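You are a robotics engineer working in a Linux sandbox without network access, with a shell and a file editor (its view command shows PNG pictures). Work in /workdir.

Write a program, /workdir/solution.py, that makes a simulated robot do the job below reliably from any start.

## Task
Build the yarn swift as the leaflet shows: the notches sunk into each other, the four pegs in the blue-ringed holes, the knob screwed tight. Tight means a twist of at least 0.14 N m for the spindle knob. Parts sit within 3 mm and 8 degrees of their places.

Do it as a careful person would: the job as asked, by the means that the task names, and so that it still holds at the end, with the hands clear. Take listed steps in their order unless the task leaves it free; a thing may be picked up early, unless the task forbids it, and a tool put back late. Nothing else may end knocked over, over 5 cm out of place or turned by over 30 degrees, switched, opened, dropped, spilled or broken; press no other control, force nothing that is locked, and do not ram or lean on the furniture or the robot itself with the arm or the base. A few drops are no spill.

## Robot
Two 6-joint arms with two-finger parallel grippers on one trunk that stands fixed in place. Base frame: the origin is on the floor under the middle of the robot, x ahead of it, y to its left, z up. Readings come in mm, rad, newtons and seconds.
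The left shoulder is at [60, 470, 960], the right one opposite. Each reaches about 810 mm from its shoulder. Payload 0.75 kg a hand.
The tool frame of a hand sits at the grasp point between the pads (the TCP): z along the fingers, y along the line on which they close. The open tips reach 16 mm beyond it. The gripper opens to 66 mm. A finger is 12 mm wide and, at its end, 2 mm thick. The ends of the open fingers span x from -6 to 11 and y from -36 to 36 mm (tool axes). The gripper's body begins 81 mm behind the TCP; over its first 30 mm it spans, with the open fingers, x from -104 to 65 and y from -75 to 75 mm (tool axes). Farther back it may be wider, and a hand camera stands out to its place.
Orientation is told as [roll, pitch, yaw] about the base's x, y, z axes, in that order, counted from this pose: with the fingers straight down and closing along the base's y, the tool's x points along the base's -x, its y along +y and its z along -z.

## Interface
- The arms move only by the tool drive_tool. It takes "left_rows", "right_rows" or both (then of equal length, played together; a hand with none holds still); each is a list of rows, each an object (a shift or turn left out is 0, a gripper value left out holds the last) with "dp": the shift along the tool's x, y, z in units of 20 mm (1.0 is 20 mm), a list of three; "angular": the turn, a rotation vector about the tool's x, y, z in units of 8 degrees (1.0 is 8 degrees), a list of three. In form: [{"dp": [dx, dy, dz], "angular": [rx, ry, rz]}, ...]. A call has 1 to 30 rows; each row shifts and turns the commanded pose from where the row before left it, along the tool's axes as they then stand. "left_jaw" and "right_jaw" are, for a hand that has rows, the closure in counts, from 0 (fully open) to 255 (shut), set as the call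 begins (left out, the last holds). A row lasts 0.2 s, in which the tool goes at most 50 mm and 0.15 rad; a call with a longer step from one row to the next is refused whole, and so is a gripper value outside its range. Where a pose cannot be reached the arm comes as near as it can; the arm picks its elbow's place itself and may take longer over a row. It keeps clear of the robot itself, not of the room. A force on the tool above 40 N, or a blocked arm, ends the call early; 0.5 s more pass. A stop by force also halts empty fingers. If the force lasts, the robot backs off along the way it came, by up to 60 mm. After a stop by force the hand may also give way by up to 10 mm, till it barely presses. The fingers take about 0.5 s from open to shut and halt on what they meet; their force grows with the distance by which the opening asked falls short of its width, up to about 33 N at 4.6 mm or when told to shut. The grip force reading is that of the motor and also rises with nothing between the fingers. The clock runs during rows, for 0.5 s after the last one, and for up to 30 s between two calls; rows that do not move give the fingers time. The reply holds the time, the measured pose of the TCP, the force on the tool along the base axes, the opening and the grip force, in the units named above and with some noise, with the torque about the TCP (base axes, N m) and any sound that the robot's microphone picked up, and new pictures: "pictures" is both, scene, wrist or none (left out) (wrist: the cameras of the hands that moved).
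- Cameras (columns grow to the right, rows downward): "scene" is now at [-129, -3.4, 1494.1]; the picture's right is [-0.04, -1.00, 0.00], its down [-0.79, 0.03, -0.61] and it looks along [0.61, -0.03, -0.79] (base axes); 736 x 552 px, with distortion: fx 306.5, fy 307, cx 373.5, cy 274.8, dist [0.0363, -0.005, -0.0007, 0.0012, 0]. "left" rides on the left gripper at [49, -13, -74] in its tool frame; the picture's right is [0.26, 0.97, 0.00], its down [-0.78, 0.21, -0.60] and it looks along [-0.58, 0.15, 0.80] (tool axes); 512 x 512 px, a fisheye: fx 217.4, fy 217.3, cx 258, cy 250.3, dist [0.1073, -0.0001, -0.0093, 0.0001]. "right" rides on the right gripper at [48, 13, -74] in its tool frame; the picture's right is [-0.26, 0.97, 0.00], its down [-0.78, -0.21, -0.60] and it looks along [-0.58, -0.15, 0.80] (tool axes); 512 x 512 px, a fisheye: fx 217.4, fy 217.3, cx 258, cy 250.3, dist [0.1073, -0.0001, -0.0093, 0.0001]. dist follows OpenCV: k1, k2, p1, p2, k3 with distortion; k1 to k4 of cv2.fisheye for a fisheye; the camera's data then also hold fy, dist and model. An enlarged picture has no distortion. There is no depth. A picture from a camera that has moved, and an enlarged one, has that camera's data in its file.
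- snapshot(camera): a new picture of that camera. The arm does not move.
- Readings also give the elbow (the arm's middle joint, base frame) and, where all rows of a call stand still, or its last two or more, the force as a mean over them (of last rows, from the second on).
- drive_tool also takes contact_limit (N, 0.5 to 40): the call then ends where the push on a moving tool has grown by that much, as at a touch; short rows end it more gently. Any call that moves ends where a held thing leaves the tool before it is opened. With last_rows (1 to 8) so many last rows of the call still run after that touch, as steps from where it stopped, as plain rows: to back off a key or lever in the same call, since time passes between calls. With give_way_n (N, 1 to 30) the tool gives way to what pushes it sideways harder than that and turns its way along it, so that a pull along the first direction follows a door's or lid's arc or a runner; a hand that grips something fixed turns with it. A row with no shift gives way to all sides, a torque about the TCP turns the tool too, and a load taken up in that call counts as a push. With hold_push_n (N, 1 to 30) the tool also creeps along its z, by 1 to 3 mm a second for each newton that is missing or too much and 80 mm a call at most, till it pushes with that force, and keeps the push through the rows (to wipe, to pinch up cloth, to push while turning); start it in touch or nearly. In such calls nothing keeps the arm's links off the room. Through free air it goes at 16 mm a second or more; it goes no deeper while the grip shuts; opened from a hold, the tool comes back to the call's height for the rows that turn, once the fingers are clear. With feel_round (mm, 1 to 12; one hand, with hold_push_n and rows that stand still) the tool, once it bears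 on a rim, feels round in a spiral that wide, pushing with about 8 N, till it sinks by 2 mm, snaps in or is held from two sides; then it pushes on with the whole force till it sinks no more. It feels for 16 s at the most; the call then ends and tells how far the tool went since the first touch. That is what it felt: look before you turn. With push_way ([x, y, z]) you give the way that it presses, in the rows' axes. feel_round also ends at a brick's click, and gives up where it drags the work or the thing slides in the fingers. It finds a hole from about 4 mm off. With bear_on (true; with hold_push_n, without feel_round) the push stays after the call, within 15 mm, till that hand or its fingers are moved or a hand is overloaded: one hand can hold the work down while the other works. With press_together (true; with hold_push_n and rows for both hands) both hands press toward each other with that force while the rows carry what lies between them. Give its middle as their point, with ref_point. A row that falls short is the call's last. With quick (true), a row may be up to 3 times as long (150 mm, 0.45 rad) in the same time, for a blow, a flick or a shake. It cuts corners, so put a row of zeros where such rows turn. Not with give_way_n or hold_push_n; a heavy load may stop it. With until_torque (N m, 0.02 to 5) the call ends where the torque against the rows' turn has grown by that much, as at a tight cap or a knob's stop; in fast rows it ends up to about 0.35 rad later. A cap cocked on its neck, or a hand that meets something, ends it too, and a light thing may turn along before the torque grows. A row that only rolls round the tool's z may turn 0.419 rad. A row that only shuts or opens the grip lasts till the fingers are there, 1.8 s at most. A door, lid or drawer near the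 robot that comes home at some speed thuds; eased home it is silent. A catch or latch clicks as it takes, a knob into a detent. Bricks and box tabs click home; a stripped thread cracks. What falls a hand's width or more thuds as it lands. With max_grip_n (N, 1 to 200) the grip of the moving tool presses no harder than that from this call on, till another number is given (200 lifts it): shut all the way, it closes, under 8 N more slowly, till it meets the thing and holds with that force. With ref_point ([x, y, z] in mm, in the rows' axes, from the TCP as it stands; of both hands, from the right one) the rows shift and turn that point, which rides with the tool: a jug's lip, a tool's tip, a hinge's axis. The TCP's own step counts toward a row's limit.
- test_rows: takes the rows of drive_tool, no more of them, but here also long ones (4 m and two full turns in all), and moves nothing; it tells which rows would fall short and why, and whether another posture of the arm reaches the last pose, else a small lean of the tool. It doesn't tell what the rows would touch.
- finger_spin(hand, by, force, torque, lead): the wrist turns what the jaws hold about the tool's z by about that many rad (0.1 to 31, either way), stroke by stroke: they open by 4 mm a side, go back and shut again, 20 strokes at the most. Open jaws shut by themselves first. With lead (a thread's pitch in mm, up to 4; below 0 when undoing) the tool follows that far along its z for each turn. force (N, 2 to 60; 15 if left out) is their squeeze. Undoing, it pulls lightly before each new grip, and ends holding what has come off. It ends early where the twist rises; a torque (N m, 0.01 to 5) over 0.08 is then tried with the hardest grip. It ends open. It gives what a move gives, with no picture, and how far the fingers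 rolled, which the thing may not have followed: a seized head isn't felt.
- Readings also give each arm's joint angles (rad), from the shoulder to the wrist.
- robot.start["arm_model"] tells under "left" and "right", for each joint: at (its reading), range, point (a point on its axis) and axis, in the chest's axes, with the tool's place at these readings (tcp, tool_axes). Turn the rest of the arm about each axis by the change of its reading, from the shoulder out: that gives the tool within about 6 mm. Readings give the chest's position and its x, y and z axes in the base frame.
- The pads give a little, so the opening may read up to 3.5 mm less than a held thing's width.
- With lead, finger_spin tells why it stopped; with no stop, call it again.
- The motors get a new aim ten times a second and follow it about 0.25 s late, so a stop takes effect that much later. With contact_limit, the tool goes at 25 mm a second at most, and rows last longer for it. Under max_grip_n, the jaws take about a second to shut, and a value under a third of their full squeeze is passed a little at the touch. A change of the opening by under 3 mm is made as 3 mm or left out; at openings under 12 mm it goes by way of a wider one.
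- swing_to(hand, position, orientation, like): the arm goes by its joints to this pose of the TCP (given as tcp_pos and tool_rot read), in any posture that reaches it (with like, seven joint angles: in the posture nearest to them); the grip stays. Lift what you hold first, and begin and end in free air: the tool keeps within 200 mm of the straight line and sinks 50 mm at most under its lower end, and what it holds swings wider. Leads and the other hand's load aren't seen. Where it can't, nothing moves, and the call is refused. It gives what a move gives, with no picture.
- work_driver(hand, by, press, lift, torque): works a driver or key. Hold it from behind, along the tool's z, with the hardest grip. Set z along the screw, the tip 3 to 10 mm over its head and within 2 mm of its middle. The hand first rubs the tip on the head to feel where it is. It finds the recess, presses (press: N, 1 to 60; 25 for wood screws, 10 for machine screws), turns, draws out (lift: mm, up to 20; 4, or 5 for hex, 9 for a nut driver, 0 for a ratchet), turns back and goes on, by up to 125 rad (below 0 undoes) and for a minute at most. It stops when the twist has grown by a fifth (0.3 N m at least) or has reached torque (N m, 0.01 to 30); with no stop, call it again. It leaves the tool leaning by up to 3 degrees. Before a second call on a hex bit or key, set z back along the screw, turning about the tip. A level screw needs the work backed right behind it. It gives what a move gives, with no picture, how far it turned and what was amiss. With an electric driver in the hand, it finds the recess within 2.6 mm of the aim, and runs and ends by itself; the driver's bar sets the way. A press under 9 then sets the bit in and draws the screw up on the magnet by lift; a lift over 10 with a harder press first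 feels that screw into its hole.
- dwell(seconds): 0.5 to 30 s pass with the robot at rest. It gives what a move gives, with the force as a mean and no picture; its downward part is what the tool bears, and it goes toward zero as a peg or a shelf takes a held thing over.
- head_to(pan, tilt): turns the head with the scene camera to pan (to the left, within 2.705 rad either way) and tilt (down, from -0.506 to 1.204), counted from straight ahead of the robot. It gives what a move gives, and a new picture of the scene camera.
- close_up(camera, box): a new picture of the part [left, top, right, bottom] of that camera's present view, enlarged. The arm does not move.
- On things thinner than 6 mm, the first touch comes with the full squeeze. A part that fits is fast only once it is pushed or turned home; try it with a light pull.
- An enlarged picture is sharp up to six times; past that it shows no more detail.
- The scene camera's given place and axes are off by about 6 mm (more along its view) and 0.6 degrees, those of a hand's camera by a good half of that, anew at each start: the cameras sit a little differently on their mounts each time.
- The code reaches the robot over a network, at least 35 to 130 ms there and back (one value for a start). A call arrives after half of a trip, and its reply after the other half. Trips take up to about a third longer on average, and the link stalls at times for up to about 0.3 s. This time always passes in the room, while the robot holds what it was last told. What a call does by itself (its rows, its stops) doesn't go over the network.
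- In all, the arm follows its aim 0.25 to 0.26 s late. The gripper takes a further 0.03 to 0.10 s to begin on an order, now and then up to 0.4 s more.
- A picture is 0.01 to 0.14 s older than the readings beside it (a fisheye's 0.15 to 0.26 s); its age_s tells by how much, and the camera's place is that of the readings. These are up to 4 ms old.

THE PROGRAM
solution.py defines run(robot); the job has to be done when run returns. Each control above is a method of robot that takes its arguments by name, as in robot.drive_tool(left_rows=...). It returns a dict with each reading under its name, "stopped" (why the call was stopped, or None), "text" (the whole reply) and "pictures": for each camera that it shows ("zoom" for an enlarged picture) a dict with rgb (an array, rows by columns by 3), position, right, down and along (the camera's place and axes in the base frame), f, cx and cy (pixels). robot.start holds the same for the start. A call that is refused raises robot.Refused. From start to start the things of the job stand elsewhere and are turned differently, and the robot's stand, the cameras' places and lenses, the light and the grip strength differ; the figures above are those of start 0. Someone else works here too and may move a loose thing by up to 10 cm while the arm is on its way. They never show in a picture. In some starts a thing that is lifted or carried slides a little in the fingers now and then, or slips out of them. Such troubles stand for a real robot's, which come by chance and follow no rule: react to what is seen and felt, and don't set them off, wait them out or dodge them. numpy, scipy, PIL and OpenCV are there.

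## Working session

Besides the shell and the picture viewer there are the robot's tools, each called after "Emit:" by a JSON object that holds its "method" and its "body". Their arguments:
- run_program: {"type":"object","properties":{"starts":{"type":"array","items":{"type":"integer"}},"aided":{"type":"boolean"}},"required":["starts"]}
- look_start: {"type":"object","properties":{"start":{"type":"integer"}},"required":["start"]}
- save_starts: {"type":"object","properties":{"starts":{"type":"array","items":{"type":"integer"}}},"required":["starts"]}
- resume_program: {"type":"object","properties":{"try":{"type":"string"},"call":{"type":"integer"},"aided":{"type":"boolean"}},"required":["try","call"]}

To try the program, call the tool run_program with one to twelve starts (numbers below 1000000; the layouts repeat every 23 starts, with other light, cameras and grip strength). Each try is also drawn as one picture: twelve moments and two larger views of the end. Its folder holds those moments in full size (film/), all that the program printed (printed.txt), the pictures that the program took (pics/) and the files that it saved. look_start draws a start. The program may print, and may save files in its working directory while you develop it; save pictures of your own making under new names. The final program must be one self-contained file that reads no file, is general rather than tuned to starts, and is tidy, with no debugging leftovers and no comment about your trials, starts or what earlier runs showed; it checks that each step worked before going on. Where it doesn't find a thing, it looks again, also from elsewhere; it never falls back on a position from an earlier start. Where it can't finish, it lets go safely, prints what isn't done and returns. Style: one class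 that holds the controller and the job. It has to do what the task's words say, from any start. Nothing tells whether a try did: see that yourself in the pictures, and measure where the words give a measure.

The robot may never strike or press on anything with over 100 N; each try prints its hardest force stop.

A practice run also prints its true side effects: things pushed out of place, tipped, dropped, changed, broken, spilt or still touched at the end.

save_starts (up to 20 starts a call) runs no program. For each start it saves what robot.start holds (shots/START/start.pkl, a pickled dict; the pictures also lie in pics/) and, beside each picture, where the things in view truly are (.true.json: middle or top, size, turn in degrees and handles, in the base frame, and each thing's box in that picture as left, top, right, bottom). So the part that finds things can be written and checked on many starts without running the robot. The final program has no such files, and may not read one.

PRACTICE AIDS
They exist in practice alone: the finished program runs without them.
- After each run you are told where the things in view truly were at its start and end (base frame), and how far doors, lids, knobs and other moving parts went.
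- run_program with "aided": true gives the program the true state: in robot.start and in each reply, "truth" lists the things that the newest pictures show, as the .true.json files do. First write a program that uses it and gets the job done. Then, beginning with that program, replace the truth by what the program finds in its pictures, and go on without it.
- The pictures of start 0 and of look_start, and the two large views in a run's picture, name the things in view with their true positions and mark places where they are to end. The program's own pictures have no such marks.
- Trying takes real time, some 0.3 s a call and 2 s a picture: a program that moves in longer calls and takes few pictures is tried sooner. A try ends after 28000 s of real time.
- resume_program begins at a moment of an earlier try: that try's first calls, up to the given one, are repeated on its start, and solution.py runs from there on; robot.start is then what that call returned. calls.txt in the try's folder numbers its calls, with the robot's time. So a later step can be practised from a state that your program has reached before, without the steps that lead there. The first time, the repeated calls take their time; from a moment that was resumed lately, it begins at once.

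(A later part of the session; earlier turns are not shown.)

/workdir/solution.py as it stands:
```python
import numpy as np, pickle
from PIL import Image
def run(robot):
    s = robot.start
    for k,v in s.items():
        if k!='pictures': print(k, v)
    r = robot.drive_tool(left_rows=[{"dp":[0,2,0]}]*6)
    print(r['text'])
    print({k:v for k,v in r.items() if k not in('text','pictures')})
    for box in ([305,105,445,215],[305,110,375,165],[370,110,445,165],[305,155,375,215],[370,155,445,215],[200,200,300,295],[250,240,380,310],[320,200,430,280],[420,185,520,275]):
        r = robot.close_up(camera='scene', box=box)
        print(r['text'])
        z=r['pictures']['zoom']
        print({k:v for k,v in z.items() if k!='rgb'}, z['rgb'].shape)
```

View /workdir/pics/all0.png

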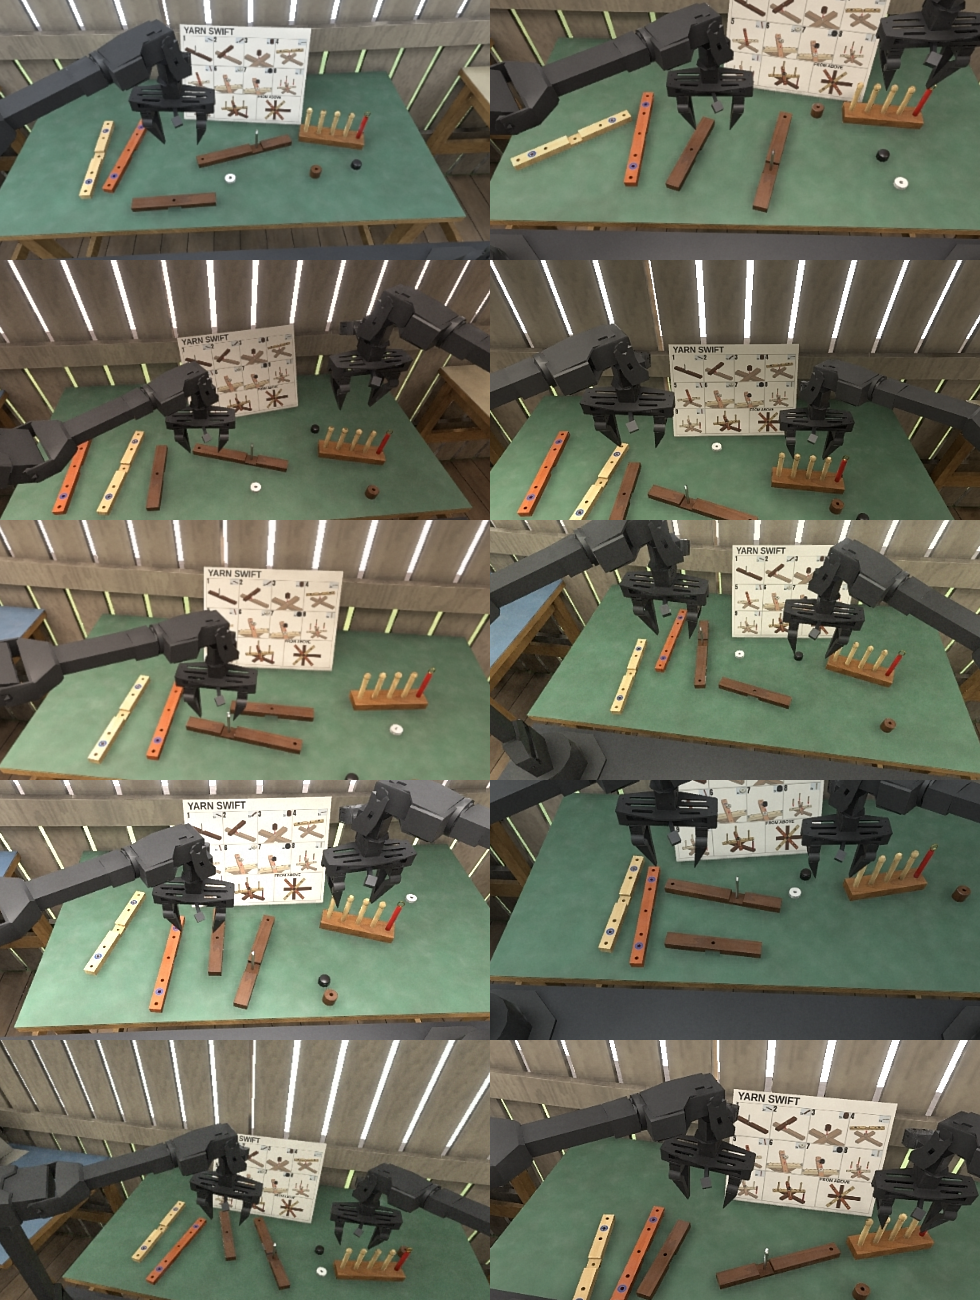

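View /workdir/pics/all1.png

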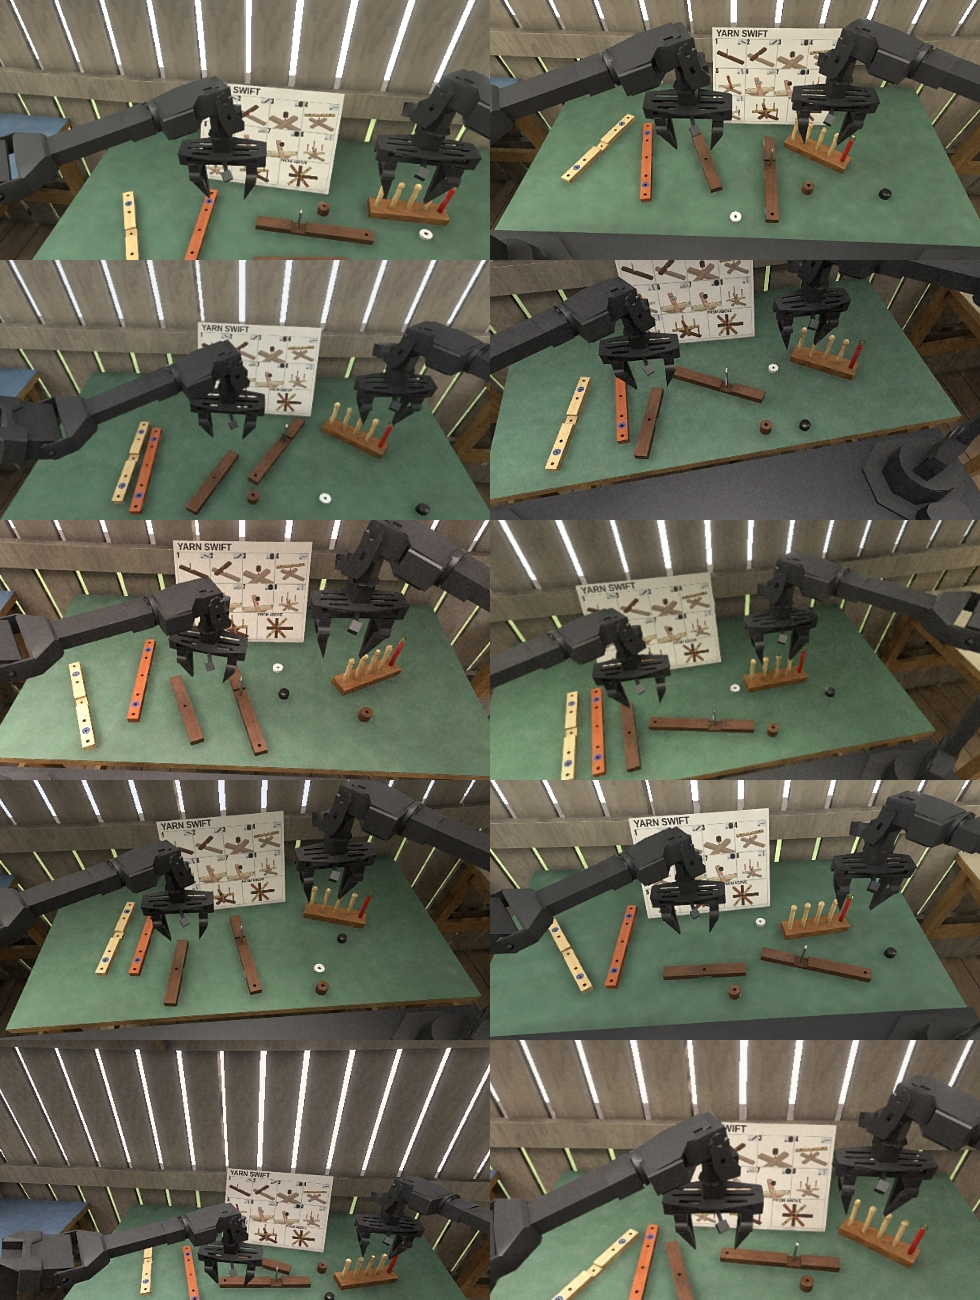

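```bash
cd /workdir; mkdir -p dev; cat > dev/base.py <<'EOF'
import numpy as np, pickle, time
from scipy.spatial.transform import Rotation as Rot
np.set_printoptions(precision=2, suppress=True, linewidth=200)
R0 = np.diag([-1.0, 1.0, -1.0])
def pose(r, h):
    T = np.eye(4)
    T[:3, :3] = Rot.from_euler('xyz', r[h + '_tool_rot']).as_matrix() @ R0
    T[:3, 3] = r[h + '_tcp_pos']
    return T
def make(p, yaw=0, lean=0):
    T = np.eye(4)
    T[:3, :3] = Rot.from_euler('z', yaw, degrees=True).as_matrix() @ Rot.from_euler('y', -lean, degrees=True).as_matrix() @ R0
    T[:3, 3] = p
    return T
def rows_between(A, B, step=30, ang=0.12, nmin=1):
    d = B[:3, 3] - A[:3, 3]
    w = Rot.from_matrix(A[:3, :3].T @ B[:3, :3]).as_rotvec()
    n = max(nmin, int(np.ceil(max(np.linalg.norm(d) / step, np.linalg.norm(w) / ang))))
    rows = []
    for i in range(n):
        R = A[:3, :3] @ Rot.from_rotvec(w * i / n).as_matrix()
        rows.append({'dp': (R.T @ d / n / 20).tolist(), 'angular': (np.degrees(w / n) / 8).tolist()})
    return rows
def err(A, B):
    return np.r_[A[:3, 3] - B[:3, 3], np.degrees(Rot.from_matrix(A[:3, :3] @ B[:3, :3].T).as_rotvec())]
EOF
cat dev/base.py > solution.py; cat >> solution.py <<'EOF'
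def run(robot):
    r = robot.start
    h='left'
    def drive(rows, **k):
        return robot.drive_tool(**{h+'_rows':rows}, **k)
    print('axes check', pose(r,h)[:3,:3].T, r['arm_model'][h]['tool_axes'])
    for i in range(4):
        r=drive([{}]); print('zero', r['t'], r[h+'_tcp_pos'], r[h+'_tool_rot'], r[h+'_wrist_force'])
    G=make([450,200,900],-30)
    for i in range(5):
        r=drive(rows_between(pose(r,h),G)); print('goto', r['t'], err(pose(r,h),G), r[h+'_wrist_force'])
    for i in range(3):
        r=robot.dwell(seconds=1); print('dwell', r['t'], err(pose(r,h),G), r[h+'_wrist_force'])
    for ax in range(3):
        for sg in (1,-1):
            for i in range(8):
                d=[0,0,0]; d[ax]=sg*0.05
                r=drive([{'dp':d}]); 
                e=np.linalg.inv(G)@pose(r,h)
                print('step',ax,sg, e[:3,3], err(pose(r,h),G)[3:], r[h+'_wrist_force'])
    for g in (make([400,0,1000],0), make([400,0,1000],-90),make([400,0,1000],-45,60)):
        r=drive(rows_between(pose(r,h),g)); print('goto', r['t'], err(pose(r,h),g), r[h+'_wrist_force'])
        r=robot.close_up(camera='scene', box=[280,110,460,245])
    r=robot.snapshot(camera='left')
    for box in ([128,128,384,384],[0,0,256,256],[0,0,512,512]):
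        r=robot.close_up(camera='left', box=box)
        z=r['pictures']['zoom']
        print(r['text'],{k:v for k,v in z.items() if k!='rgb'}, z['rgb'].shape, r.keys())
EOF
```

```text
(no output)
```

Emit:
{"method": "run_program", "body": {"starts": [0]}}

```text
start 0: the program crashed; ended at 53 s after 62 calls; force stops 0; side effects: none; picture: runs/003_start0/film.png
truly, at the start (base frame, mm): long swift foot middle [569.0, -20.0, 785.0], turned 106.0 degrees; short swift foot middle [376.0, 194.0, 750.0], turned 92.0 degrees; tall spacer middle [464.0, -234.0, 755.0], turned -120.0 degrees; lower swift arm middle [567.0, 456.0, 749.0], turned 180.0 degrees; upper swift arm middle [583.0, 361.0, 749.0], turned -13.0 degrees; nylon washer middle [458.0, 30.0, 745.0], turned 166.0 degrees; skein peg middle [637.0, -230.0, 802.0], turned -104.0 degrees; skein peg middle [626.0, -271.0, 802.0], turned -104.0 degrees; skein peg middle [616.0, -313.0, 802.0], turned -104.0 degrees; skein peg middle [605.0, -355.0, 802.0], turned -104.0 degrees; yarn guide post middle [595.0, -397.0, 810.0], turned -104.0 degrees; spindle knob middle [491.0, -369.0, 751.0], turned -67.0 degrees
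truly, at the end (base frame, mm): long swift foot middle [569.0, -20.0, 785.0], turned 106.0 degrees; short swift foot middle [376.0, 194.0, 750.0], turned 92.0 degrees; tall spacer middle [464.0, -234.0, 755.0], turned -120.0 degrees; lower swift arm middle [567.0, 456.0, 749.0], turned 180.0 degrees; upper swift arm middle [583.0, 361.0, 749.0], turned -13.0 degrees; nylon washer middle [458.0, 30.0, 745.0], turned 166.0 degrees; skein peg middle [637.0, -230.0, 802.0], turned -104.0 degrees; skein peg middle [626.0, -271.0, 802.0], turned -104.0 degrees; skein peg middle [616.0, -313.0, 802.0], turned -104.0 degrees; skein peg middle [605.0, -355.0, 802.0], turned -104.0 degrees; yarn guide post middle [595.0, -397.0, 810.0], turned -104.0 degrees; spindle knob middle [491.0, -369.0, 751.0], turned -67.0 degrees; swift leaflet middle [813.0, -27.0, 873.0], turned -97.0 degrees
1 1 [-0.63  5.91  0.3 ] [0.39 0.11 0.21] [-1.3, 0.6, 0.7]
step 1 1 [-0.38  6.34  0.2 ] [0.39 0.11 0.21] [-1.5, 0.6, 1.2]
step 1 1 [-0.59  7.38 -0.2 ] [0.45 0.2  0.21] [-1.6, 0.4, 0.6]
step 1 1 [-0.72  8.15  0.1 ] [0.45 0.2  0.21] [-1.1, 0.4, -0.6]
step 1 -1 [-0.76  8.29  0.1 ] [0.45 0.2  0.21] [-1.5, 0.7, 0.6]
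step 1 -1 [-0.76  8.29  0.1 ] [0.45 0.2  0.21] [-1.2, 0.9, 0.4]
step 1 -1 [-0.76  8.29  0.1 ] [0.45 0.2  0.21] [-1.1, 0.3, -0.3]
step 1 -1 [-0.77  8.07  0.1 ] [0.39 0.11 0.32] [-1.4, 0.7, 0.7]
step 1 -1 [-0.39  6.92  0.4 ] [0.45 0.21 0.32] [-1.9, 2.3, -0.4]
step 1 -1 [-0.39  6.92  0.4 ] [0.45 0.21 0.32] [-3.1, 2.9, 0.0]
step 1 -1 [-0.56  5.63  0.5 ] [0.45 0.21 0.32] [-1.8, 2.0, -0.2]
step 1 -1 [-0.24  4.18  0.5 ] [0.45 0.2  0.21] [-2.5, 2.1, -0.2]
step 2 1 [-0.24  4.18  0.5 ] [0.45 0.2  0.21] [-2.4, 1.9, 0.4]
step 2 1 [-0.58  3.8   0.5 ] [0.39 0.11 0.32] [-1.5, 0.7, 0.1]
step 2 1 [-1.66  3.73  1.3 ] [ 0.31 -0.04  0.32] [-1.0, 0.5, 0.6]
step 2 1 [-1.52  3.77  1.6 ] [ 0.31 -0.04  0.32] [-0.9, 0.4, 1.1]
step 2 1 [-2.3   3.41  1.9 ] [ 0.19 -0.24  0.26] [-0.1, 0.1, 1.3]
step 2 1 [-2.61  3.47  4.  ] [ 0.25 -0.14  0.26] [0.4, 0.7, 1.7]
step 2 1 [-2.84  3.49  4.6 ] [ 0.25 -0.14  0.26] [0.6, -0.2, 1.0]
step 2 1 [-3.2   3.46  5.  ] [ 0.19 -0.24  0.26] [-0.2, -0.5, 1.6]
step 2 -1 [-2.43  3.6   5.6 ] [ 0.25 -0.14  0.26] [0.3, -0.2, 1.4]
step 2 -1 [-2.29  3.63  5.7 ] [ 0.31 -0.04  0.26] [0.2, -0.3, 0.8]
step 2 -1 [-2.2   3.58  5.7 ] [ 0.31 -0.04  0.26] [-0.7, 1.1, -0.1]
step 2 -1 [-1.89  3.52  5.7 ] [0.36 0.06 0.26] [-0.4, 0.2, 0.4]
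step 2 -1 [-1.53  3.54  5.7 ] [0.39 0.11 0.26] [0.0, 0.4, 0.0]
step 2 -1 [-0.59  3.57  5.7 ] [0.56 0.4  0.32] [-1.0, 0.3, -1.2]
step 2 -1 [-0.23  3.6   5.7 ] [0.59 0.45 0.32] [0.9, 0.0, -0.4]
step 2 -1 [0.33 3.97 5.9 ] [0.7  0.65 0.32] [-1.1, 0.9, -1.3]
goto 53.2 [  6.4   28.7  -10.5   -0.01  -0.29  -4.7 ] [-2.1, 2.5, -0.1]
Traceback (most recent call last):
  File "solution.py", line 47, in run
    r=drive(rows_between(pose(r,h),g)); print('goto', r['t'], err(pose(r,h),g), r[h+'_wrist_force'])
                         ~~~~^^^^^
  File "solution.py", line 7, in pose
    T[:3, :3] = Rot.from_euler('xyz', r[h + '_tool_rot']).as_matrix() @ R0
                                      ~^^^^^^^^^^^^^^^^^
KeyError: 'left_tool_rot'
```

```bash
cd /workdir; head -45 runs/003_start0/printed.txt
```

```text
axes check [[-1.    0.    0.01]
 [ 0.    1.    0.01]
 [-0.01  0.01 -1.  ]] [[-0.9999, 0.0031, 0.0109], [0.0033, 0.9999, 0.0118], [-0.0108, 0.0119, -0.9999]]
zero 0.8 [332.6, 118.5, 1052.6] [0.01, 0.009, -0.004] [2.0, -2.7, 0.9]
zero 1.6 [332.6, 118.5, 1052.6] [0.01, 0.009, -0.004] [1.9, -3.0, 1.7]
zero 2.4 [332.6, 118.5, 1052.6] [0.01, 0.009, -0.004] [1.8, -2.2, 1.3]
zero 3.2 [332.6, 118.5, 1052.6] [0.01, 0.009, -0.004] [1.3, -1.8, 0.9]
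goto 5.2 [-2.2  -0.5   5.5  -0.1   0.06  0.32] [-0.5, 0.9, 1.0]
goto 6.0 [-0.1  -2.1   0.4  -0.46 -0.33 -0.08] [0.5, -0.9, 0.5]
goto 6.8 [-0.6  -0.1  -1.8  -0.1   0.06 -0.19] [-1.8, 0.4, 0.5]
goto 7.5 [-0.2   1.2  -1.8  -0.01  0.21 -0.19] [-1.5, 1.1, 0.4]
goto 8.3 [ 0.2   2.2  -1.4   0.45  0.2   0.21] [-1.9, 2.2, 0.0]
dwell 9.9 [ 0.5   2.2  -1.2   0.39  0.11  0.21] [-3.1, 2.2, 0.1]
dwell 11.5 [ 0.5   2.2  -1.1   0.39  0.11  0.21] [-2.9, 2.5, 0.1]
dwell 13.1 [ 0.5   2.2  -1.1   0.39  0.11  0.21] [-3.2, 2.3, 0.2]
step 0 1 [0.67 2.16 1.1 ] [0.39 0.11 0.21] [-2.1, 1.8, -0.2]
step 0 1 [0.67 2.16 1.1 ] [0.39 0.11 0.21] [0.5, 0.0, 0.1]
step 0 1 [0.67 2.16 1.1 ] [0.39 0.11 0.21] [0.3, -0.8, -0.3]
step 0 1 [1.39 2.2  1.8 ] [0.51 0.3  0.26] [0.5, -1.2, -0.7]
step 0 1 [2.76 1.98 3.1 ] [0.56 0.4  0.26] [2.7, -0.6, 0.2]
step 0 1 [4.76 2.45 6.1 ] [0.8  0.6  0.26] [3.0, -2.0, -0.4]
step 0 1 [5.62 2.53 7.1 ] [0.89 0.74 0.32] [4.2, -1.3, 0.3]
step 0 1 [6.56 2.56 8.2 ] [1.   0.94 0.32] [3.1, -1.9, -0.5]
step 0 -1 [6.42 2.53 8.2 ] [0.95 0.84 0.26] [3.3, -3.2, -0.1]
step 0 -1 [6.42 2.53 8.2 ] [0.95 0.84 0.26] [0.5, 0.3, -1.8]
step 0 -1 [6.01 2.42 7.6 ] [0.95 0.84 0.26] [-0.7, 0.5, -2.1]
step 0 -1 [5.48 2.49 7.1 ] [0.89 0.74 0.26] [-1.1, 0.3, -2.0]
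step 0 -1 [3.63 2.29 4.7 ] [0.65 0.55 0.32] [-1.0, 1.2, -0.8]
step 0 -1 [2.16 2.33 3.  ] [0.58 0.33 0.32] [-3.5, 1.4, -0.1]
step 0 -1 [0.75 2.11 1.1 ] [0.45 0.21 0.32] [-3.5, 2.7, 0.3]
step 0 -1 [-0.19  2.07 -0.3 ] [0.39 0.11 0.26] [-3.0, 2.5, -0.7]
step 1 1 [-0.28  2.12 -0.3 ] [0.39 0.11 0.21] [-2.1, 1.5, -0.1]
step 1 1 [-0.2   3.46  0.2 ] [0.39 0.11 0.21] [-2.0, 1.1, 0.1]
step 1 1 [-0.26  3.96  0.2 ] [0.39 0.11 0.21] [-1.1, 0.7, 0.9]
step 1 1 [-0.54  4.47  0.1 ] [0.39 0.11 0.21] [-2.1, 0.4, 0.5]
step 1 1 [-0.63  5.91  0.3 ] [0.39 0.11 0.21] [-1.3, 0.6, 0.7]
step 1 1 [-0.38  6.34  0.2 ] [0.39 0.11 0.21] [-1.5, 0.6, 1.2]
step 1 1 [-0.59  7.38 -0.2 ] [0.45 0.2  0.21] [-1.6, 0.4, 0.6]
step 1 1 [-0.72  8.15  0.1 ] [0.45 0.2  0.21] [-1.1, 0.4, -0.6]
step 1 -1 [-0.76  8.29  0.1 ] [0.45 0.2  0.21] [-1.5, 0.7, 0.6]
step 1 -1 [-0.76  8.29  0.1 ] [0.45 0.2  0.21] [-1.2, 0.9, 0.4]
step 1 -1 [-0.76  8.29  0.1 ] [0.45 0.2  0.21] [-1.1, 0.3, -0.3]
step 1 -1 [-0.77  8.07  0.1 ] [0.39 0.11 0.32] [-1.4, 0.7, 0.7]
step 1 -1 [-0.39  6.92  0.4 ] [0.45 0.21 0.32] [-1.9, 2.3, -0.4]
step 1 -1 [-0.39  6.92  0.4 ] [0.45 0.21 0.32] [-3.1, 2.9, 0.0]
```

```bash
cd /workdir; cat >> dev/base.py <<'EOF'
J = [0, 1, 3, 4, 5, 6]
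class Arm:
    def __init__(s, start, h):
        m = start['arm_model'][h]
        s.at = np.array(m['at'])[J]; s.pt = np.array(m['point'])[J] + start['chest position']
        s.ax = np.array(m['axis'])[J]; s.ax /= np.linalg.norm(s.ax, axis=1)[:, None]
        s.T0 = np.eye(4); s.T0[:3, :3] = Rot.from_matrix(np.array(m['tool_axes']).T).as_matrix(); s.T0[:3, 3] = np.array(m['tcp']) + start['chest position']
    def fk(s, q, jac=False):
        T = np.eye(4); A = []; P = []
        Rs = Rot.from_rotvec(s.ax * (q - s.at)[:, None]).as_matrix()
        for R, a, p in zip(Rs, s.ax, s.pt):
            A.append(T[:3, :3] @ a); P.append(T[:3, :3] @ p + T[:3, 3])
            M = np.eye(4); M[:3, :3] = R; M[:3, 3] = p - R @ p
            T = T @ M
        T = T @ s.T0
        if jac:
            A = np.array(A); return T, np.vstack([np.cross(A, T[:3, 3] - np.array(P)).T, A.T])
        return T
    def ik(s, G, q):
        q = np.array(q, float)
        for i in range(50):
            T, Jm = s.fk(q, True); e = err(G, T); e[3:] = np.radians(e[3:])
            d = np.linalg.solve(Jm, e); q += d * min(1, 0.3 / (abs(d).max() + 1e-12))
            if abs(d).max() < 1e-7: break
        return q
def joints(r, h): return np.array(r[h + '_joint angles'])[J]
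def strip(r): return {k: v for k, v in r.items() if k not in ('pictures', 'text')}
EOF
cat dev/base.py > solution.py; cat >> solution.py <<'EOF'
def run(robot):
    r = robot.start
    log=[]
    for h,G in (('left',make([400,60,900],-50)),('right',make([330,-330,860],20))):
        arm=Arm(robot.start,h)
        cmd=pose(robot.start,h)
        def go(T, **k):
            nonlocal cmd
            r=robot.drive_tool(**{h+'_rows':rows_between(cmd,T,**k)}); cmd=T.copy(); return r
        r=go(G)
        q0=arm.ik(G,joints(r,h))
        print('fk check',err(arm.fk(joints(r,h)),pose(r,h)))
        seq=list(np.arange(0,0.03,0.003))+list(np.arange(0.03,-0.03,-0.003))+list(np.arange(-0.03,0.031,0.003))
        for a in seq:
            qc=q0+a*np.array([1,1,-1,1,1,1])
            r=go(arm.fk(qc))
            q=arm.ik(pose(r,h),joints(r,h))
            log.append((h,qc,q,strip(r)))
            print(h, round(a*1000), (joints(r,h)-qc)*1000, r[h+'_wrist_force'], r[h+'_moment'])
        if h=='left':
            for g in (make([380,60,920],0), make([380,60,920],-90),make([450,0,950],-45,60)):
                r=go(g); print('goto', r['t'], err(pose(r,h),g), r[h+'_wrist_force'])
                robot.close_up(camera='scene', box=[260,130,440,265])
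            r=go(make([376,194,820],-10))
            robot.dwell(seconds=0.5)
            r=robot.snapshot(camera='left')
            print(r.keys())
            for box in ([128,128,384,384],[0,0,256,256],[0,0,512,512]):
                r=robot.close_up(camera='left', box=box)
                z=r['pictures']['zoom']
                print(r['text'],{k:v for k,v in z.items() if k!='rgb'}, z['rgb'].shape, r.keys())
            r=go(make([376,194,920],-10))
    pickle.dump(log,open('log.pkl','wb'))
EOF
```

```text
(no output)
```

Emit:
{"method": "run_program", "body": {"starts": [0]}}

```text
start 0: the program ran to its end; ended at 103 s after 117 calls; force stops 0; side effects: none; picture: runs/004_start0/film.png
truly, at the start (base frame, mm): long swift foot middle [569.0, -20.0, 785.0], turned 106.0 degrees; short swift foot middle [376.0, 194.0, 750.0], turned 92.0 degrees; tall spacer middle [464.0, -234.0, 755.0], turned -120.0 degrees; lower swift arm middle [567.0, 456.0, 749.0], turned 180.0 degrees; upper swift arm middle [583.0, 361.0, 749.0], turned -13.0 degrees; nylon washer middle [458.0, 30.0, 745.0], turned 166.0 degrees; skein peg middle [637.0, -230.0, 802.0], turned -104.0 degrees; skein peg middle [626.0, -271.0, 802.0], turned -104.0 degrees; skein peg middle [616.0, -313.0, 802.0], turned -104.0 degrees; skein peg middle [605.0, -355.0, 802.0], turned -104.0 degrees; yarn guide post middle [595.0, -397.0, 810.0], turned -104.0 degrees; spindle knob middle [491.0, -369.0, 751.0], turned -67.0 degrees
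truly, at the end (base frame, mm): long swift foot middle [569.0, -20.0, 785.0], turned 106.0 degrees; short swift foot middle [376.0, 194.0, 750.0], turned 92.0 degrees; tall spacer middle [464.0, -234.0, 755.0], turned -120.0 degrees; lower swift arm middle [567.0, 456.0, 749.0], turned 180.0 degrees; upper swift arm middle [583.0, 361.0, 749.0], turned -13.0 degrees; nylon washer middle [458.0, 30.0, 745.0], turned 166.0 degrees; skein peg middle [637.0, -230.0, 802.0], turned -104.0 degrees; skein peg middle [626.0, -271.0, 802.0], turned -104.0 degrees; skein peg middle [616.0, -313.0, 802.0], turned -104.0 degrees; skein peg middle [605.0, -355.0, 802.0], turned -104.0 degrees; yarn guide post middle [595.0, -397.0, 810.0], turned -104.0 degrees; spindle knob middle [491.0, -369.0, 751.0], turned -67.0 degrees; peg block middle [616.0, -313.0, 752.0], turned -104.0 degrees
-0.8] [0.04, 0.03, -0.02]
right -12 [  0.05  22.48  -1.08 -23.14  -1.68  17.14] [2.8, 2.2, -0.8] [-0.03, 0.08, 0.03]
right -15 [  3.05  21.48  -2.08 -20.14   1.32  18.14] [1.7, 1.8, -1.9] [0.01, 0.06, -0.01]
right -18 [  3.05  21.48  -3.08 -20.14   3.32  14.14] [3.3, 1.2, -0.7] [-0.02, 0.08, -0.05]
right -21 [  2.05  22.48  -3.08 -23.14   2.32  15.14] [2.0, 1.7, -1.1] [-0.05, 0.13, -0.01]
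right -24 [  0.05  22.48  -4.08 -23.14   4.32  18.14] [1.2, 1.9, -1.4] [0.01, 0.08, -0.05]
right -27 [  3.05  25.48  -4.08 -22.14   5.32  21.14] [2.5, 1.6, -1.1] [0.01, 0.08, -0.02]
right -30 [  2.05  21.48  -2.08 -22.14   6.32  17.14] [2.4, 1.8, -1.4] [-0.02, 0.11, -0.02]
right -27 [ -0.95  18.48   0.92 -25.14   3.32  14.14] [2.3, 1.5, -1.3] [0.01, 0.02, -0.02]
right -24 [ -3.95  15.48   3.92 -21.14   0.32   8.14] [1.5, 0.3, -1.5] [-0.02, 0.07, -0.02]
right -21 [ -2.95  12.48   6.92 -24.14  -2.68  10.14] [1.2, -0.6, -0.3] [0.01, -0.01, 0.01]
right -18 [  1.05   9.48   9.92 -27.14  -5.68  17.14] [0.9, -0.5, -0.4] [0.08, -0.05, 0.0]
right -15 [ -1.95   6.48   7.92 -29.14  -3.68  14.14] [-1.1, -0.6, -0.7] [-0.03, -0.09, 0.0]
right -12 [ -2.95   3.48  10.92 -32.14  -6.68  11.14] [-1.7, -0.9, -0.3] [0.02, -0.06, 0.02]
right -9 [ -0.95   0.48  11.92 -33.14  -5.68  19.14] [-1.9, -0.2, 0.0] [0.02, -0.08, 0.03]
right -6 [ -0.95   2.48   9.92 -31.14  -3.68  18.14] [-2.4, -1.3, 0.7] [-0.01, -0.07, 0.04]
right -3 [  0.05   1.48  11.92 -30.14  -4.68  13.14] [-1.9, -1.0, -0.2] [0.04, -0.05, 0.02]
right 0 [ -1.95  -1.52  14.92 -31.14  -6.68  17.14] [-2.0, -1.3, -0.7] [0.02, -0.11, 0.04]
right 3 [ -2.95   2.48  10.92 -26.14  -3.68  14.14] [-1.4, -0.8, -0.2] [0.02, -0.11, -0.01]
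right 6 [ -0.95   2.48  11.92 -29.14  -6.68  14.14] [-1.1, -2.4, 0.8] [-0.02, -0.01, 0.03]
right 9 [ -1.95  -0.52  12.92 -30.14  -6.68  18.14] [-2.7, -1.1, 0.1] [0.01, -0.08, -0.02]
right 12 [ -2.95   1.48   8.92 -24.14  -2.68  12.14] [-1.9, -1.2, -0.1] [0.04, -0.08, -0.04]
right 15 [ -0.95   2.48   9.92 -27.14  -3.68  11.14] [-1.5, -2.3, -0.1] [-0.02, -0.05, 0.04]
right 18 [  0.05   2.48  11.92 -28.14  -4.68  16.14] [-1.6, -1.5, 1.4] [-0.01, -0.02, 0.03]
right 21 [ -1.95  -0.52  14.92 -31.14  -7.68  15.14] [-1.6, -0.4, -0.3] [0.01, -0.09, 0.03]
right 24 [ -2.95   3.48   8.92 -27.14  -3.68  16.14] [-2.3, -1.6, -1.3] [0.04, -0.1, 0.03]
right 27 [ -0.95   2.48  11.92 -30.14  -5.68  16.14] [-1.8, -2.1, 0.0] [-0.03, 0.0, 0.04]
right 30 [  0.05  -0.52  14.92 -33.14  -8.68  18.14] [-1.5, -1.6, 1.1] [-0.07, 0.06, 0.04]
```

```bash
cd /workdir; d=$(ls -d runs/* | tail -1); cat $d/printed.txt; ls $d $d/pics
```

```text
fk check [-0.39  0.16  0.03 -0.01 -0.01  0.07]
left 0 [  1.62 -11.3   13.87   1.99   0.18   4.1 ] [-3.2, 3.7, -0.4] [0.06, 0.01, 0.03]
left 3 [-1.38 -8.3   9.87 -0.01 -2.82  1.1 ] [-3.2, 4.0, -0.8] [-0.03, -0.09, -0.01]
left 6 [-4.38 -8.3   9.87 -1.01 -5.82 -1.9 ] [-1.0, 3.6, -0.2] [-0.02, -0.09, 0.01]
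left 9 [-0.38 -9.3  12.87 -4.01 -8.82 -1.9 ] [-3.9, 3.6, -0.6] [0.01, -0.05, -0.02]
left 12 [-3.38 -7.3   6.87 -0.01 -5.82 -4.9 ] [-1.2, 1.5, -0.3] [0.03, -0.09, -0.01]
left 15 [-1.38 -3.3   0.87 -1.01  0.18 -0.9 ] [-3.3, 3.8, -0.3] [-0.02, -0.07, -0.02]
left 18 [-1.38 -6.3   3.87 -2.01 -2.82 -1.9 ] [-0.3, 0.5, 0.4] [0.09, 0.05, -0.03]
left 21 [-4.38 -4.3   4.87  2.99 -1.82 -2.9 ] [-3.2, 3.9, -0.8] [-0.04, -0.03, 0.0]
left 24 [-1.38 -5.3   0.87 -1.01  0.18 -0.9 ] [-1.3, 1.0, -0.1] [-0.04, -0.03, 0.01]
left 27 [-4.38 -6.3   3.87 -1.01 -6.82 -1.9 ] [0.1, -0.4, 0.0] [0.08, 0.03, -0.02]
left 30 [-4.38 -2.3   1.87 -2.01  1.18 -1.9 ] [-3.5, 3.8, -1.3] [-0.05, -0.07, -0.01]
left 27 [-1.38  3.7  -8.13  0.99  6.18  1.1 ] [-0.2, -0.1, 0.7] [0.04, 0.09, 0.01]
left 24 [  1.62   5.7  -11.13   3.99   9.18   4.1 ] [0.7, -1.8, 0.7] [0.0, 0.02, 0.05]
left 21 [ 2.62  9.7  -8.13  2.99  5.18  5.1 ] [1.3, -1.7, 0.3] [0.06, 0.01, 0.0]
left 18 [  0.62  11.7  -10.13   4.99   6.18   3.1 ] [0.5, 0.3, -0.3] [-0.1, -0.03, 0.01]
left 15 [  3.62  15.7  -11.13   1.99   9.18   6.1 ] [2.2, -1.3, 0.9] [0.05, 0.08, 0.0]
left 12 [  4.62  18.7  -11.13   4.99   5.18   6.1 ] [3.8, -4.5, 0.5] [0.04, 0.1, 0.01]
left 9 [  0.62  21.7  -10.13   6.99   6.18   3.1 ] [2.6, -4.0, -1.2] [0.01, 0.04, 0.01]
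left 6 [ 3.62 23.7  -4.13  3.99  2.18  6.1 ] [4.1, -5.3, -1.0] [0.04, 0.07, -0.02]
left 3 [ 1.62 24.7  -7.13  5.99  5.18  4.1 ] [3.3, -5.1, -1.0] [0.0, 0.09, -0.01]
left 0 [  4.62  27.7  -10.13   2.99   8.18   7.1 ] [0.7, -1.9, -1.3] [-0.06, -0.03, 0.01]
left -3 [  2.62  26.7  -13.13   4.99   9.18   7.1 ] [4.9, -5.5, -0.2] [-0.01, 0.07, 0.03]
left -6 [  0.62  29.7  -15.13   7.99  12.18   4.1 ] [3.9, -4.8, -0.6] [0.01, 0.1, 0.03]
left -9 [  1.62  27.7  -14.13   5.99  12.18  -0.9 ] [4.1, -4.6, -0.9] [0.02, 0.02, 0.01]
left -12 [  2.62  27.7  -10.13   2.99  10.18   0.1 ] [4.5, -4.9, -0.2] [0.02, 0.08, -0.01]
left -15 [  0.62  28.7  -13.13   5.99  11.18  -1.9 ] [3.0, -4.6, -0.4] [0.01, 0.07, 0.02]
left -18 [  1.62  26.7  -13.13   3.99   9.18  -0.9 ] [3.8, -4.9, -1.0] [0.03, 0.1, 0.0]
left -21 [  1.62  29.7  -16.13   6.99  12.18   0.1 ] [1.7, -3.1, -0.6] [-0.03, 0.06, 0.0]
left -24 [  4.62  30.7  -17.13   4.99  15.18   2.1 ] [3.2, -4.4, -0.9] [0.04, 0.1, 0.01]
left -27 [  0.62  26.7  -11.13   5.99   7.18  -0.9 ] [3.3, -4.9, 0.1] [0.02, 0.07, -0.01]
left -30 [  3.62  29.7  -14.13   5.99  10.18   1.1 ] [2.4, -3.7, -0.7] [-0.02, 0.03, 0.0]
left -27 [ -1.38  26.7  -11.13   2.99   7.18  -1.9 ] [4.1, -4.4, -0.6] [0.05, 0.09, -0.02]
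left -24 [-2.38 21.7  -3.13 -0.01  1.18 -1.9 ] [4.7, -4.7, -1.3] [0.01, 0.1, 0.0]
left -21 [-4.38 18.7  -0.13 -2.01 -3.82 -2.9 ] [3.3, -4.1, -0.8] [0.1, 0.02, -0.03]
left -18 [-5.38 15.7   0.87 -3.01  2.18 -5.9 ] [-0.3, 0.7, -2.1] [-0.06, -0.07, 0.0]
left -15 [-1.38 12.7   3.87 -6.01 -0.82 -3.9 ] [-0.7, 0.7, -1.1] [-0.03, -0.09, -0.02]
left -12 [-4.38  9.7  -1.13 -0.01 -0.82  0.1 ] [-1.7, 1.8, -1.6] [-0.03, -0.11, 0.0]
left -9 [-3.38  6.7  -4.13 -1.01  3.18 -2.9 ] [0.3, -0.1, 0.0] [0.08, 0.01, -0.03]
left -6 [-3.38  3.7  -2.13 -3.01  4.18 -0.9 ] [-1.5, 2.6, -1.3] [-0.03, -0.1, -0.02]
left -3 [-2.38  0.7  -3.13 -6.01  4.18  0.1 ] [-2.5, 3.7, -0.9] [-0.06, -0.05, -0.02]
left 0 [-2.38 -2.3  -2.13 -5.01  3.18  0.1 ] [-0.9, 1.3, 0.3] [0.04, -0.06, -0.01]
left 3 [-1.38 -5.3   0.87 -5.01  0.18  1.1 ] [-2.7, 4.5, -0.5] [-0.05, -0.08, 0.0]
left 6 [-4.38 -1.3  -1.13  0.99  4.18 -1.9 ] [-3.3, 3.6, -1.6] [-0.03, -0.07, -0.01]
left 9 [-4.38 -4.3  -0.13 -0.01  1.18 -3.9 ] [-0.4, 0.4, 0.8] [0.09, 0.03, 0.0]
left 12 [-0.38 -7.3   2.87 -3.01 -1.82 -0.9 ] [-1.3, 1.5, 0.7] [0.09, -0.02, -0.02]
left 15 [-3.38 -3.3  -1.13  1.99  2.18 -3.9 ] [-2.9, 3.3, 0.2] [-0.06, -0.06, 0.02]
left 18 [-1.38 -2.3  -3.13 -1.01  4.18 -1.9 ] [-1.9, 2.6, 0.3] [-0.01, -0.01, -0.02]
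left 21 [-2.38 -5.3  -0.13 -2.01  1.18 -2.9 ] [-3.5, 3.3, 0.5] [0.04, -0.02, -0.05]
left 24 [-3.38 -3.3  -2.13  3.99  3.18 -4.9 ] [-2.5, 4.6, -1.2] [-0.06, -0.07, 0.02]
left 27 [-1.38 -4.3  -1.13  0.99  6.18 -0.9 ] [-2.7, 4.2, -1.3] [-0.03, 0.01, 0.0]
left 30 [-4.38 -7.3   1.87 -0.01  3.18 -3.9 ] [-0.4, 1.7, 0.8] [0.08, 0.01, 0.03]
goto 46.2 [ 1.2   0.5  -9.7   0.8   0.86 -0.01] [4.7, -5.2, -0.6]
goto 49.8 [ 0.7   1.   -9.3   0.8   0.69  0.28] [3.8, -5.1, -0.4]
goto 53.0 [ 1.4   2.1   4.4   1.19  0.52 -0.39] [0.1, -0.4, 0.4]
dict_keys(['stopped', 'text', 'taken', 'pictures'])
1.66 times; it has an f, cx and cy of its own {'position': array([325.8, 194. , 904.8]), 'right': array([-0.06,  1.  ,  0.01]), 'down': array([0.8 , 0.04, 0.6 ]), 'along': array([ 0.59,  0.05, -0.8 ]), 'f': 360.3, 'cx': 260.7, 'cy': 242.2, 'age_s': 0.185} (512, 512, 3) dict_keys(['stopped', 'text', '1.66 times; it has an f, cx and cy of its own', 'pictures'])
1.08 times; it has an f, cx and cy of its own {'position': array([325.8, 194. , 904.8]), 'right': array([-0.06,  1.  ,  0.01]), 'down': array([0.8 , 0.04, 0.6 ]), 'along': array([ 0.59,  0.05, -0.8 ]), 'f': 234.3, 'cx': 502.3, 'cy': 502.3, 'age_s': 0.208} (512, 512, 3) dict_keys(['stopped', 'text', '1.08 times; it has an f, cx and cy of its own', 'pictures'])
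0.55 times; it has an f, cx and cy of its own {'position': array([325.8, 194. , 904.8]), 'right': array([-0.06,  1.  ,  0.01]), 'down': array([0.8 , 0.04, 0.6 ]), 'along': array([ 0.59,  0.05, -0.8 ]), 'f': 119.4, 'cx': 255.8, 'cy': 255.8, 'age_s': 0.208} (512, 512, 3) dict_keys(['stopped', 'text', '0.55 times; it has an f, cx and cy of its own', 'pictures'])
fk check [ 0.13  0.12 -0.4   0.09 -0.03 -0.11]
right 0 [ -4.95  -1.52  15.92 -17.14   0.32   3.14] [-1.5, -1.2, 1.6] [-0.02, 0.08, 0.03]
right 3 [ -4.95  -3.52  15.92 -20.14  -2.68   5.14] [-2.3, -1.2, 0.2] [-0.02, 0.04, 0.02]
right 6 [ -0.95  -2.52  18.92 -23.14  -6.68   7.14] [-1.2, -1.5, 0.1] [-0.04, 0.05, 0.07]
right 9 [ -3.95  -0.52  14.92 -25.14  -6.68  11.14] [-2.0, -0.9, -0.3] [0.01, -0.05, 0.02]
right 12 [ -0.95  -1.52  17.92 -28.14  -9.68  14.14] [-2.5, -0.7, -0.1] [-0.02, -0.01, 0.05]
right 15 [ -0.95   0.48  15.92 -31.14 -12.68  18.14] [-2.1, -1.1, -0.1] [0.02, -0.06, 0.02]
right 18 [ -3.95  -0.52  12.92 -27.14  -4.68  11.14] [-2.2, -1.1, 0.3] [0.02, -0.1, 0.05]
right 21 [ -1.95  -0.52  14.92 -28.14  -7.68  10.14] [-1.4, -0.8, 0.8] [0.01, -0.07, 0.02]
right 24 [ -0.95  -1.52  15.92 -31.14  -9.68  17.14] [-1.7, -0.6, 1.1] [-0.03, -0.07, 0.03]
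right 27 [ -1.95  -0.52  11.92 -27.14  -1.68  13.14] [-1.9, -1.0, 0.6] [0.0, -0.03, 0.02]
right 30 [  0.05  -2.52  14.92 -30.14  -4.68  13.14] [-1.5, -1.6, 0.0] [-0.04, -0.01, 0.02]
right 27 [  3.05   0.48  11.92 -27.14  -1.68  16.14] [-2.1, -1.5, -0.5] [0.0, -0.03, 0.02]
right 24 [  1.05   3.48   8.92 -24.14   1.32  17.14] [-0.6, -0.8, 0.1] [-0.03, 0.0, 0.01]
right 21 [  2.05   6.48   5.92 -21.14   4.32  20.14] [-0.8, 0.0, -0.2] [-0.02, 0.03, -0.03]
right 18 [  3.05   9.48   2.92 -23.14  -3.68  18.14] [1.5, 1.0, 0.5] [-0.03, 0.08, -0.05]
right 15 [ -0.95  12.48  -0.08 -22.14  -0.68  16.14] [1.3, 0.7, -0.3] [0.01, 0.0, -0.04]
right 12 [ -0.95  15.48  -3.08 -19.14   2.32  14.14] [1.4, 0.8, -0.2] [0.02, 0.03, -0.02]
right 9 [  0.05  18.48   2.92 -21.14  -2.68  13.14] [2.9, 1.7, -1.0] [-0.02, 0.07, -0.03]
right 6 [ -1.95  20.48  -0.08 -18.14  -1.68  11.14] [2.0, 1.7, -1.2] [0.0, 0.06, -0.09]
right 3 [ -0.95  21.48  -2.08 -15.14   1.32  12.14] [2.4, 1.0, -0.8] [0.02, 0.05, -0.04]
right 0 [  0.05  20.48  -1.08 -19.14  -0.68  10.14] [3.0, 2.2, -2.0] [-0.04, 0.07, 0.0]
right -3 [  1.05  20.48  -1.08 -21.14   0.32  15.14] [2.8, 1.4, -0.7] [-0.02, 0.06, -0.04]
right -6 [ -0.95  23.48  -0.08 -22.14  -1.68  18.14] [2.0, 1.6, -0.7] [-0.03, 0.06, 0.0]
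right -9 [  2.05  21.48  -1.08 -21.14   1.32  21.14] [2.1, 1.4, -0.8] [0.04, 0.03, -0.02]
right -12 [  0.05  22.48  -1.08 -23.14  -1.68  17.14] [2.8, 2.2, -0.8] [-0.03, 0.08, 0.03]
right -15 [  3.05  21.48  -2.08 -20.14   1.32  18.14] [1.7, 1.8, -1.9] [0.01, 0.06, -0.01]
right -18 [  3.05  21.48  -3.08 -20.14   3.32  14.14] [3.3, 1.2, -0.7] [-0.02, 0.08, -0.05]
right -21 [  2.05  22.48  -3.08 -23.14   2.32  15.14] [2.0, 1.7, -1.1] [-0.05, 0.13, -0.01]
right -24 [  0.05  22.48  -4.08 -23.14   4.32  18.14] [1.2, 1.9, -1.4] [0.01, 0.08, -0.05]
right -27 [  3.05  25.48  -4.08 -22.14   5.32  21.14] [2.5, 1.6, -1.1] [0.01, 0.08, -0.02]
right -30 [  2.05  21.48  -2.08 -22.14   6.32  17.14] [2.4, 1.8, -1.4] [-0.02, 0.11, -0.02]
right -27 [ -0.95  18.48   0.92 -25.14   3.32  14.14] [2.3, 1.5, -1.3] [0.01, 0.02, -0.02]
right -24 [ -3.95  15.48   3.92 -21.14   0.32   8.14] [1.5, 0.3, -1.5] [-0.02, 0.07, -0.02]
right -21 [ -2.95  12.48   6.92 -24.14  -2.68  10.14] [1.2, -0.6, -0.3] [0.01, -0.01, 0.01]
right -18 [  1.05   9.48   9.92 -27.14  -5.68  17.14] [0.9, -0.5, -0.4] [0.08, -0.05, 0.0]
right -15 [ -1.95   6.48   7.92 -29.14  -3.68  14.14] [-1.1, -0.6, -0.7] [-0.03, -0.09, 0.0]
right -12 [ -2.95   3.48  10.92 -32.14  -6.68  11.14] [-1.7, -0.9, -0.3] [0.02, -0.06, 0.02]
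right -9 [ -0.95   0.48  11.92 -33.14  -5.68  19.14] [-1.9, -0.2, 0.0] [0.02, -0.08, 0.03]
right -6 [ -0.95   2.48   9.92 -31.14  -3.68  18.14] [-2.4, -1.3, 0.7] [-0.01, -0.07, 0.04]
right -3 [  0.05   1.48  11.92 -30.14  -4.68  13.14] [-1.9, -1.0, -0.2] [0.04, -0.05, 0.02]
right 0 [ -1.95  -1.52  14.92 -31.14  -6.68  17.14] [-2.0, -1.3, -0.7] [0.02, -0.11, 0.04]
right 3 [ -2.95   2.48  10.92 -26.14  -3.68  14.14] [-1.4, -0.8, -0.2] [0.02, -0.11, -0.01]
right 6 [ -0.95   2.48  11.92 -29.14  -6.68  14.14] [-1.1, -2.4, 0.8] [-0.02, -0.01, 0.03]
right 9 [ -1.95  -0.52  12.92 -30.14  -6.68  18.14] [-2.7, -1.1, 0.1] [0.01, -0.08, -0.02]
right 12 [ -2.95   1.48   8.92 -24.14  -2.68  12.14] [-1.9, -1.2, -0.1] [0.04, -0.08, -0.04]
right 15 [ -0.95   2.48   9.92 -27.14  -3.68  11.14] [-1.5, -2.3, -0.1] [-0.02, -0.05, 0.04]
right 18 [  0.05   2.48  11.92 -28.14  -4.68  16.14] [-1.6, -1.5, 1.4] [-0.01, -0.02, 0.03]
right 21 [ -1.95  -0.52  14.92 -31.14  -7.68  15.14] [-1.6, -0.4, -0.3] [0.01, -0.09, 0.03]
right 24 [ -2.95   3.48   8.92 -27.14  -3.68  16.14] [-2.3, -1.6, -1.3] [0.04, -0.1, 0.03]
right 27 [ -0.95   2.48  11.92 -30.14  -5.68  16.14] [-1.8, -2.1, 0.0] [-0.03, 0.0, 0.04]
right 30 [  0.05  -0.52  14.92 -33.14  -8.68  18.14] [-1.5, -1.6, 1.1] [-0.07, 0.06, 0.04]
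runs/004_start0:
calls.txt
film
film.png
log.pkl
pics
printed.txt
solution.py

runs/004_start0/pics:
000_left.json
000_left.png
000_right.json
000_right.png
000_scene.json
000_scene.png
062_zoom.json
062_zoom.png
065_zoom.json
065_zoom.png
067_zoom.json
067_zoom.png
071_left.json
071_left.png
072_zoom.json
072_zoom.png
073_zoom.json
073_zoom.png
074_zoom.json
074_zoom.png
```

```bash
cd /workdir; cat > dev/mont.py <<'EOF'
import sys
from PIL import Image
out=sys.argv[1]; cols=int(sys.argv[2]); sc=float(sys.argv[3]); fs=sys.argv[4:]
ims=[Image.open(f).convert('RGB') for f in fs]
ims=[i.resize((int(i.width*sc),int(i.height*sc)),Image.LANCZOS) for i in ims]
w=max(i.width for i in ims);h=max(i.height for i in ims)
M=Image.new('RGB',(w*cols,h*((len(ims)+cols-1)//cols)))
for k,i in enumerate(ims): M.paste(i,(w*(k%cols),h*(k//cols)))
M.save(out)
EOF
p=runs/004_start0/pics; python3 dev/mont.py pics/m.png 2 1 $p/062_zoom.png $p/065_zoom.png $p/067_zoom.png;  python3 dev/mont.py pics/m2.png 2 1 $p/071_left.png $p/072_zoom.png $p/073_zoom.png $p/074_zoom.png
```

```text
(no output)
```

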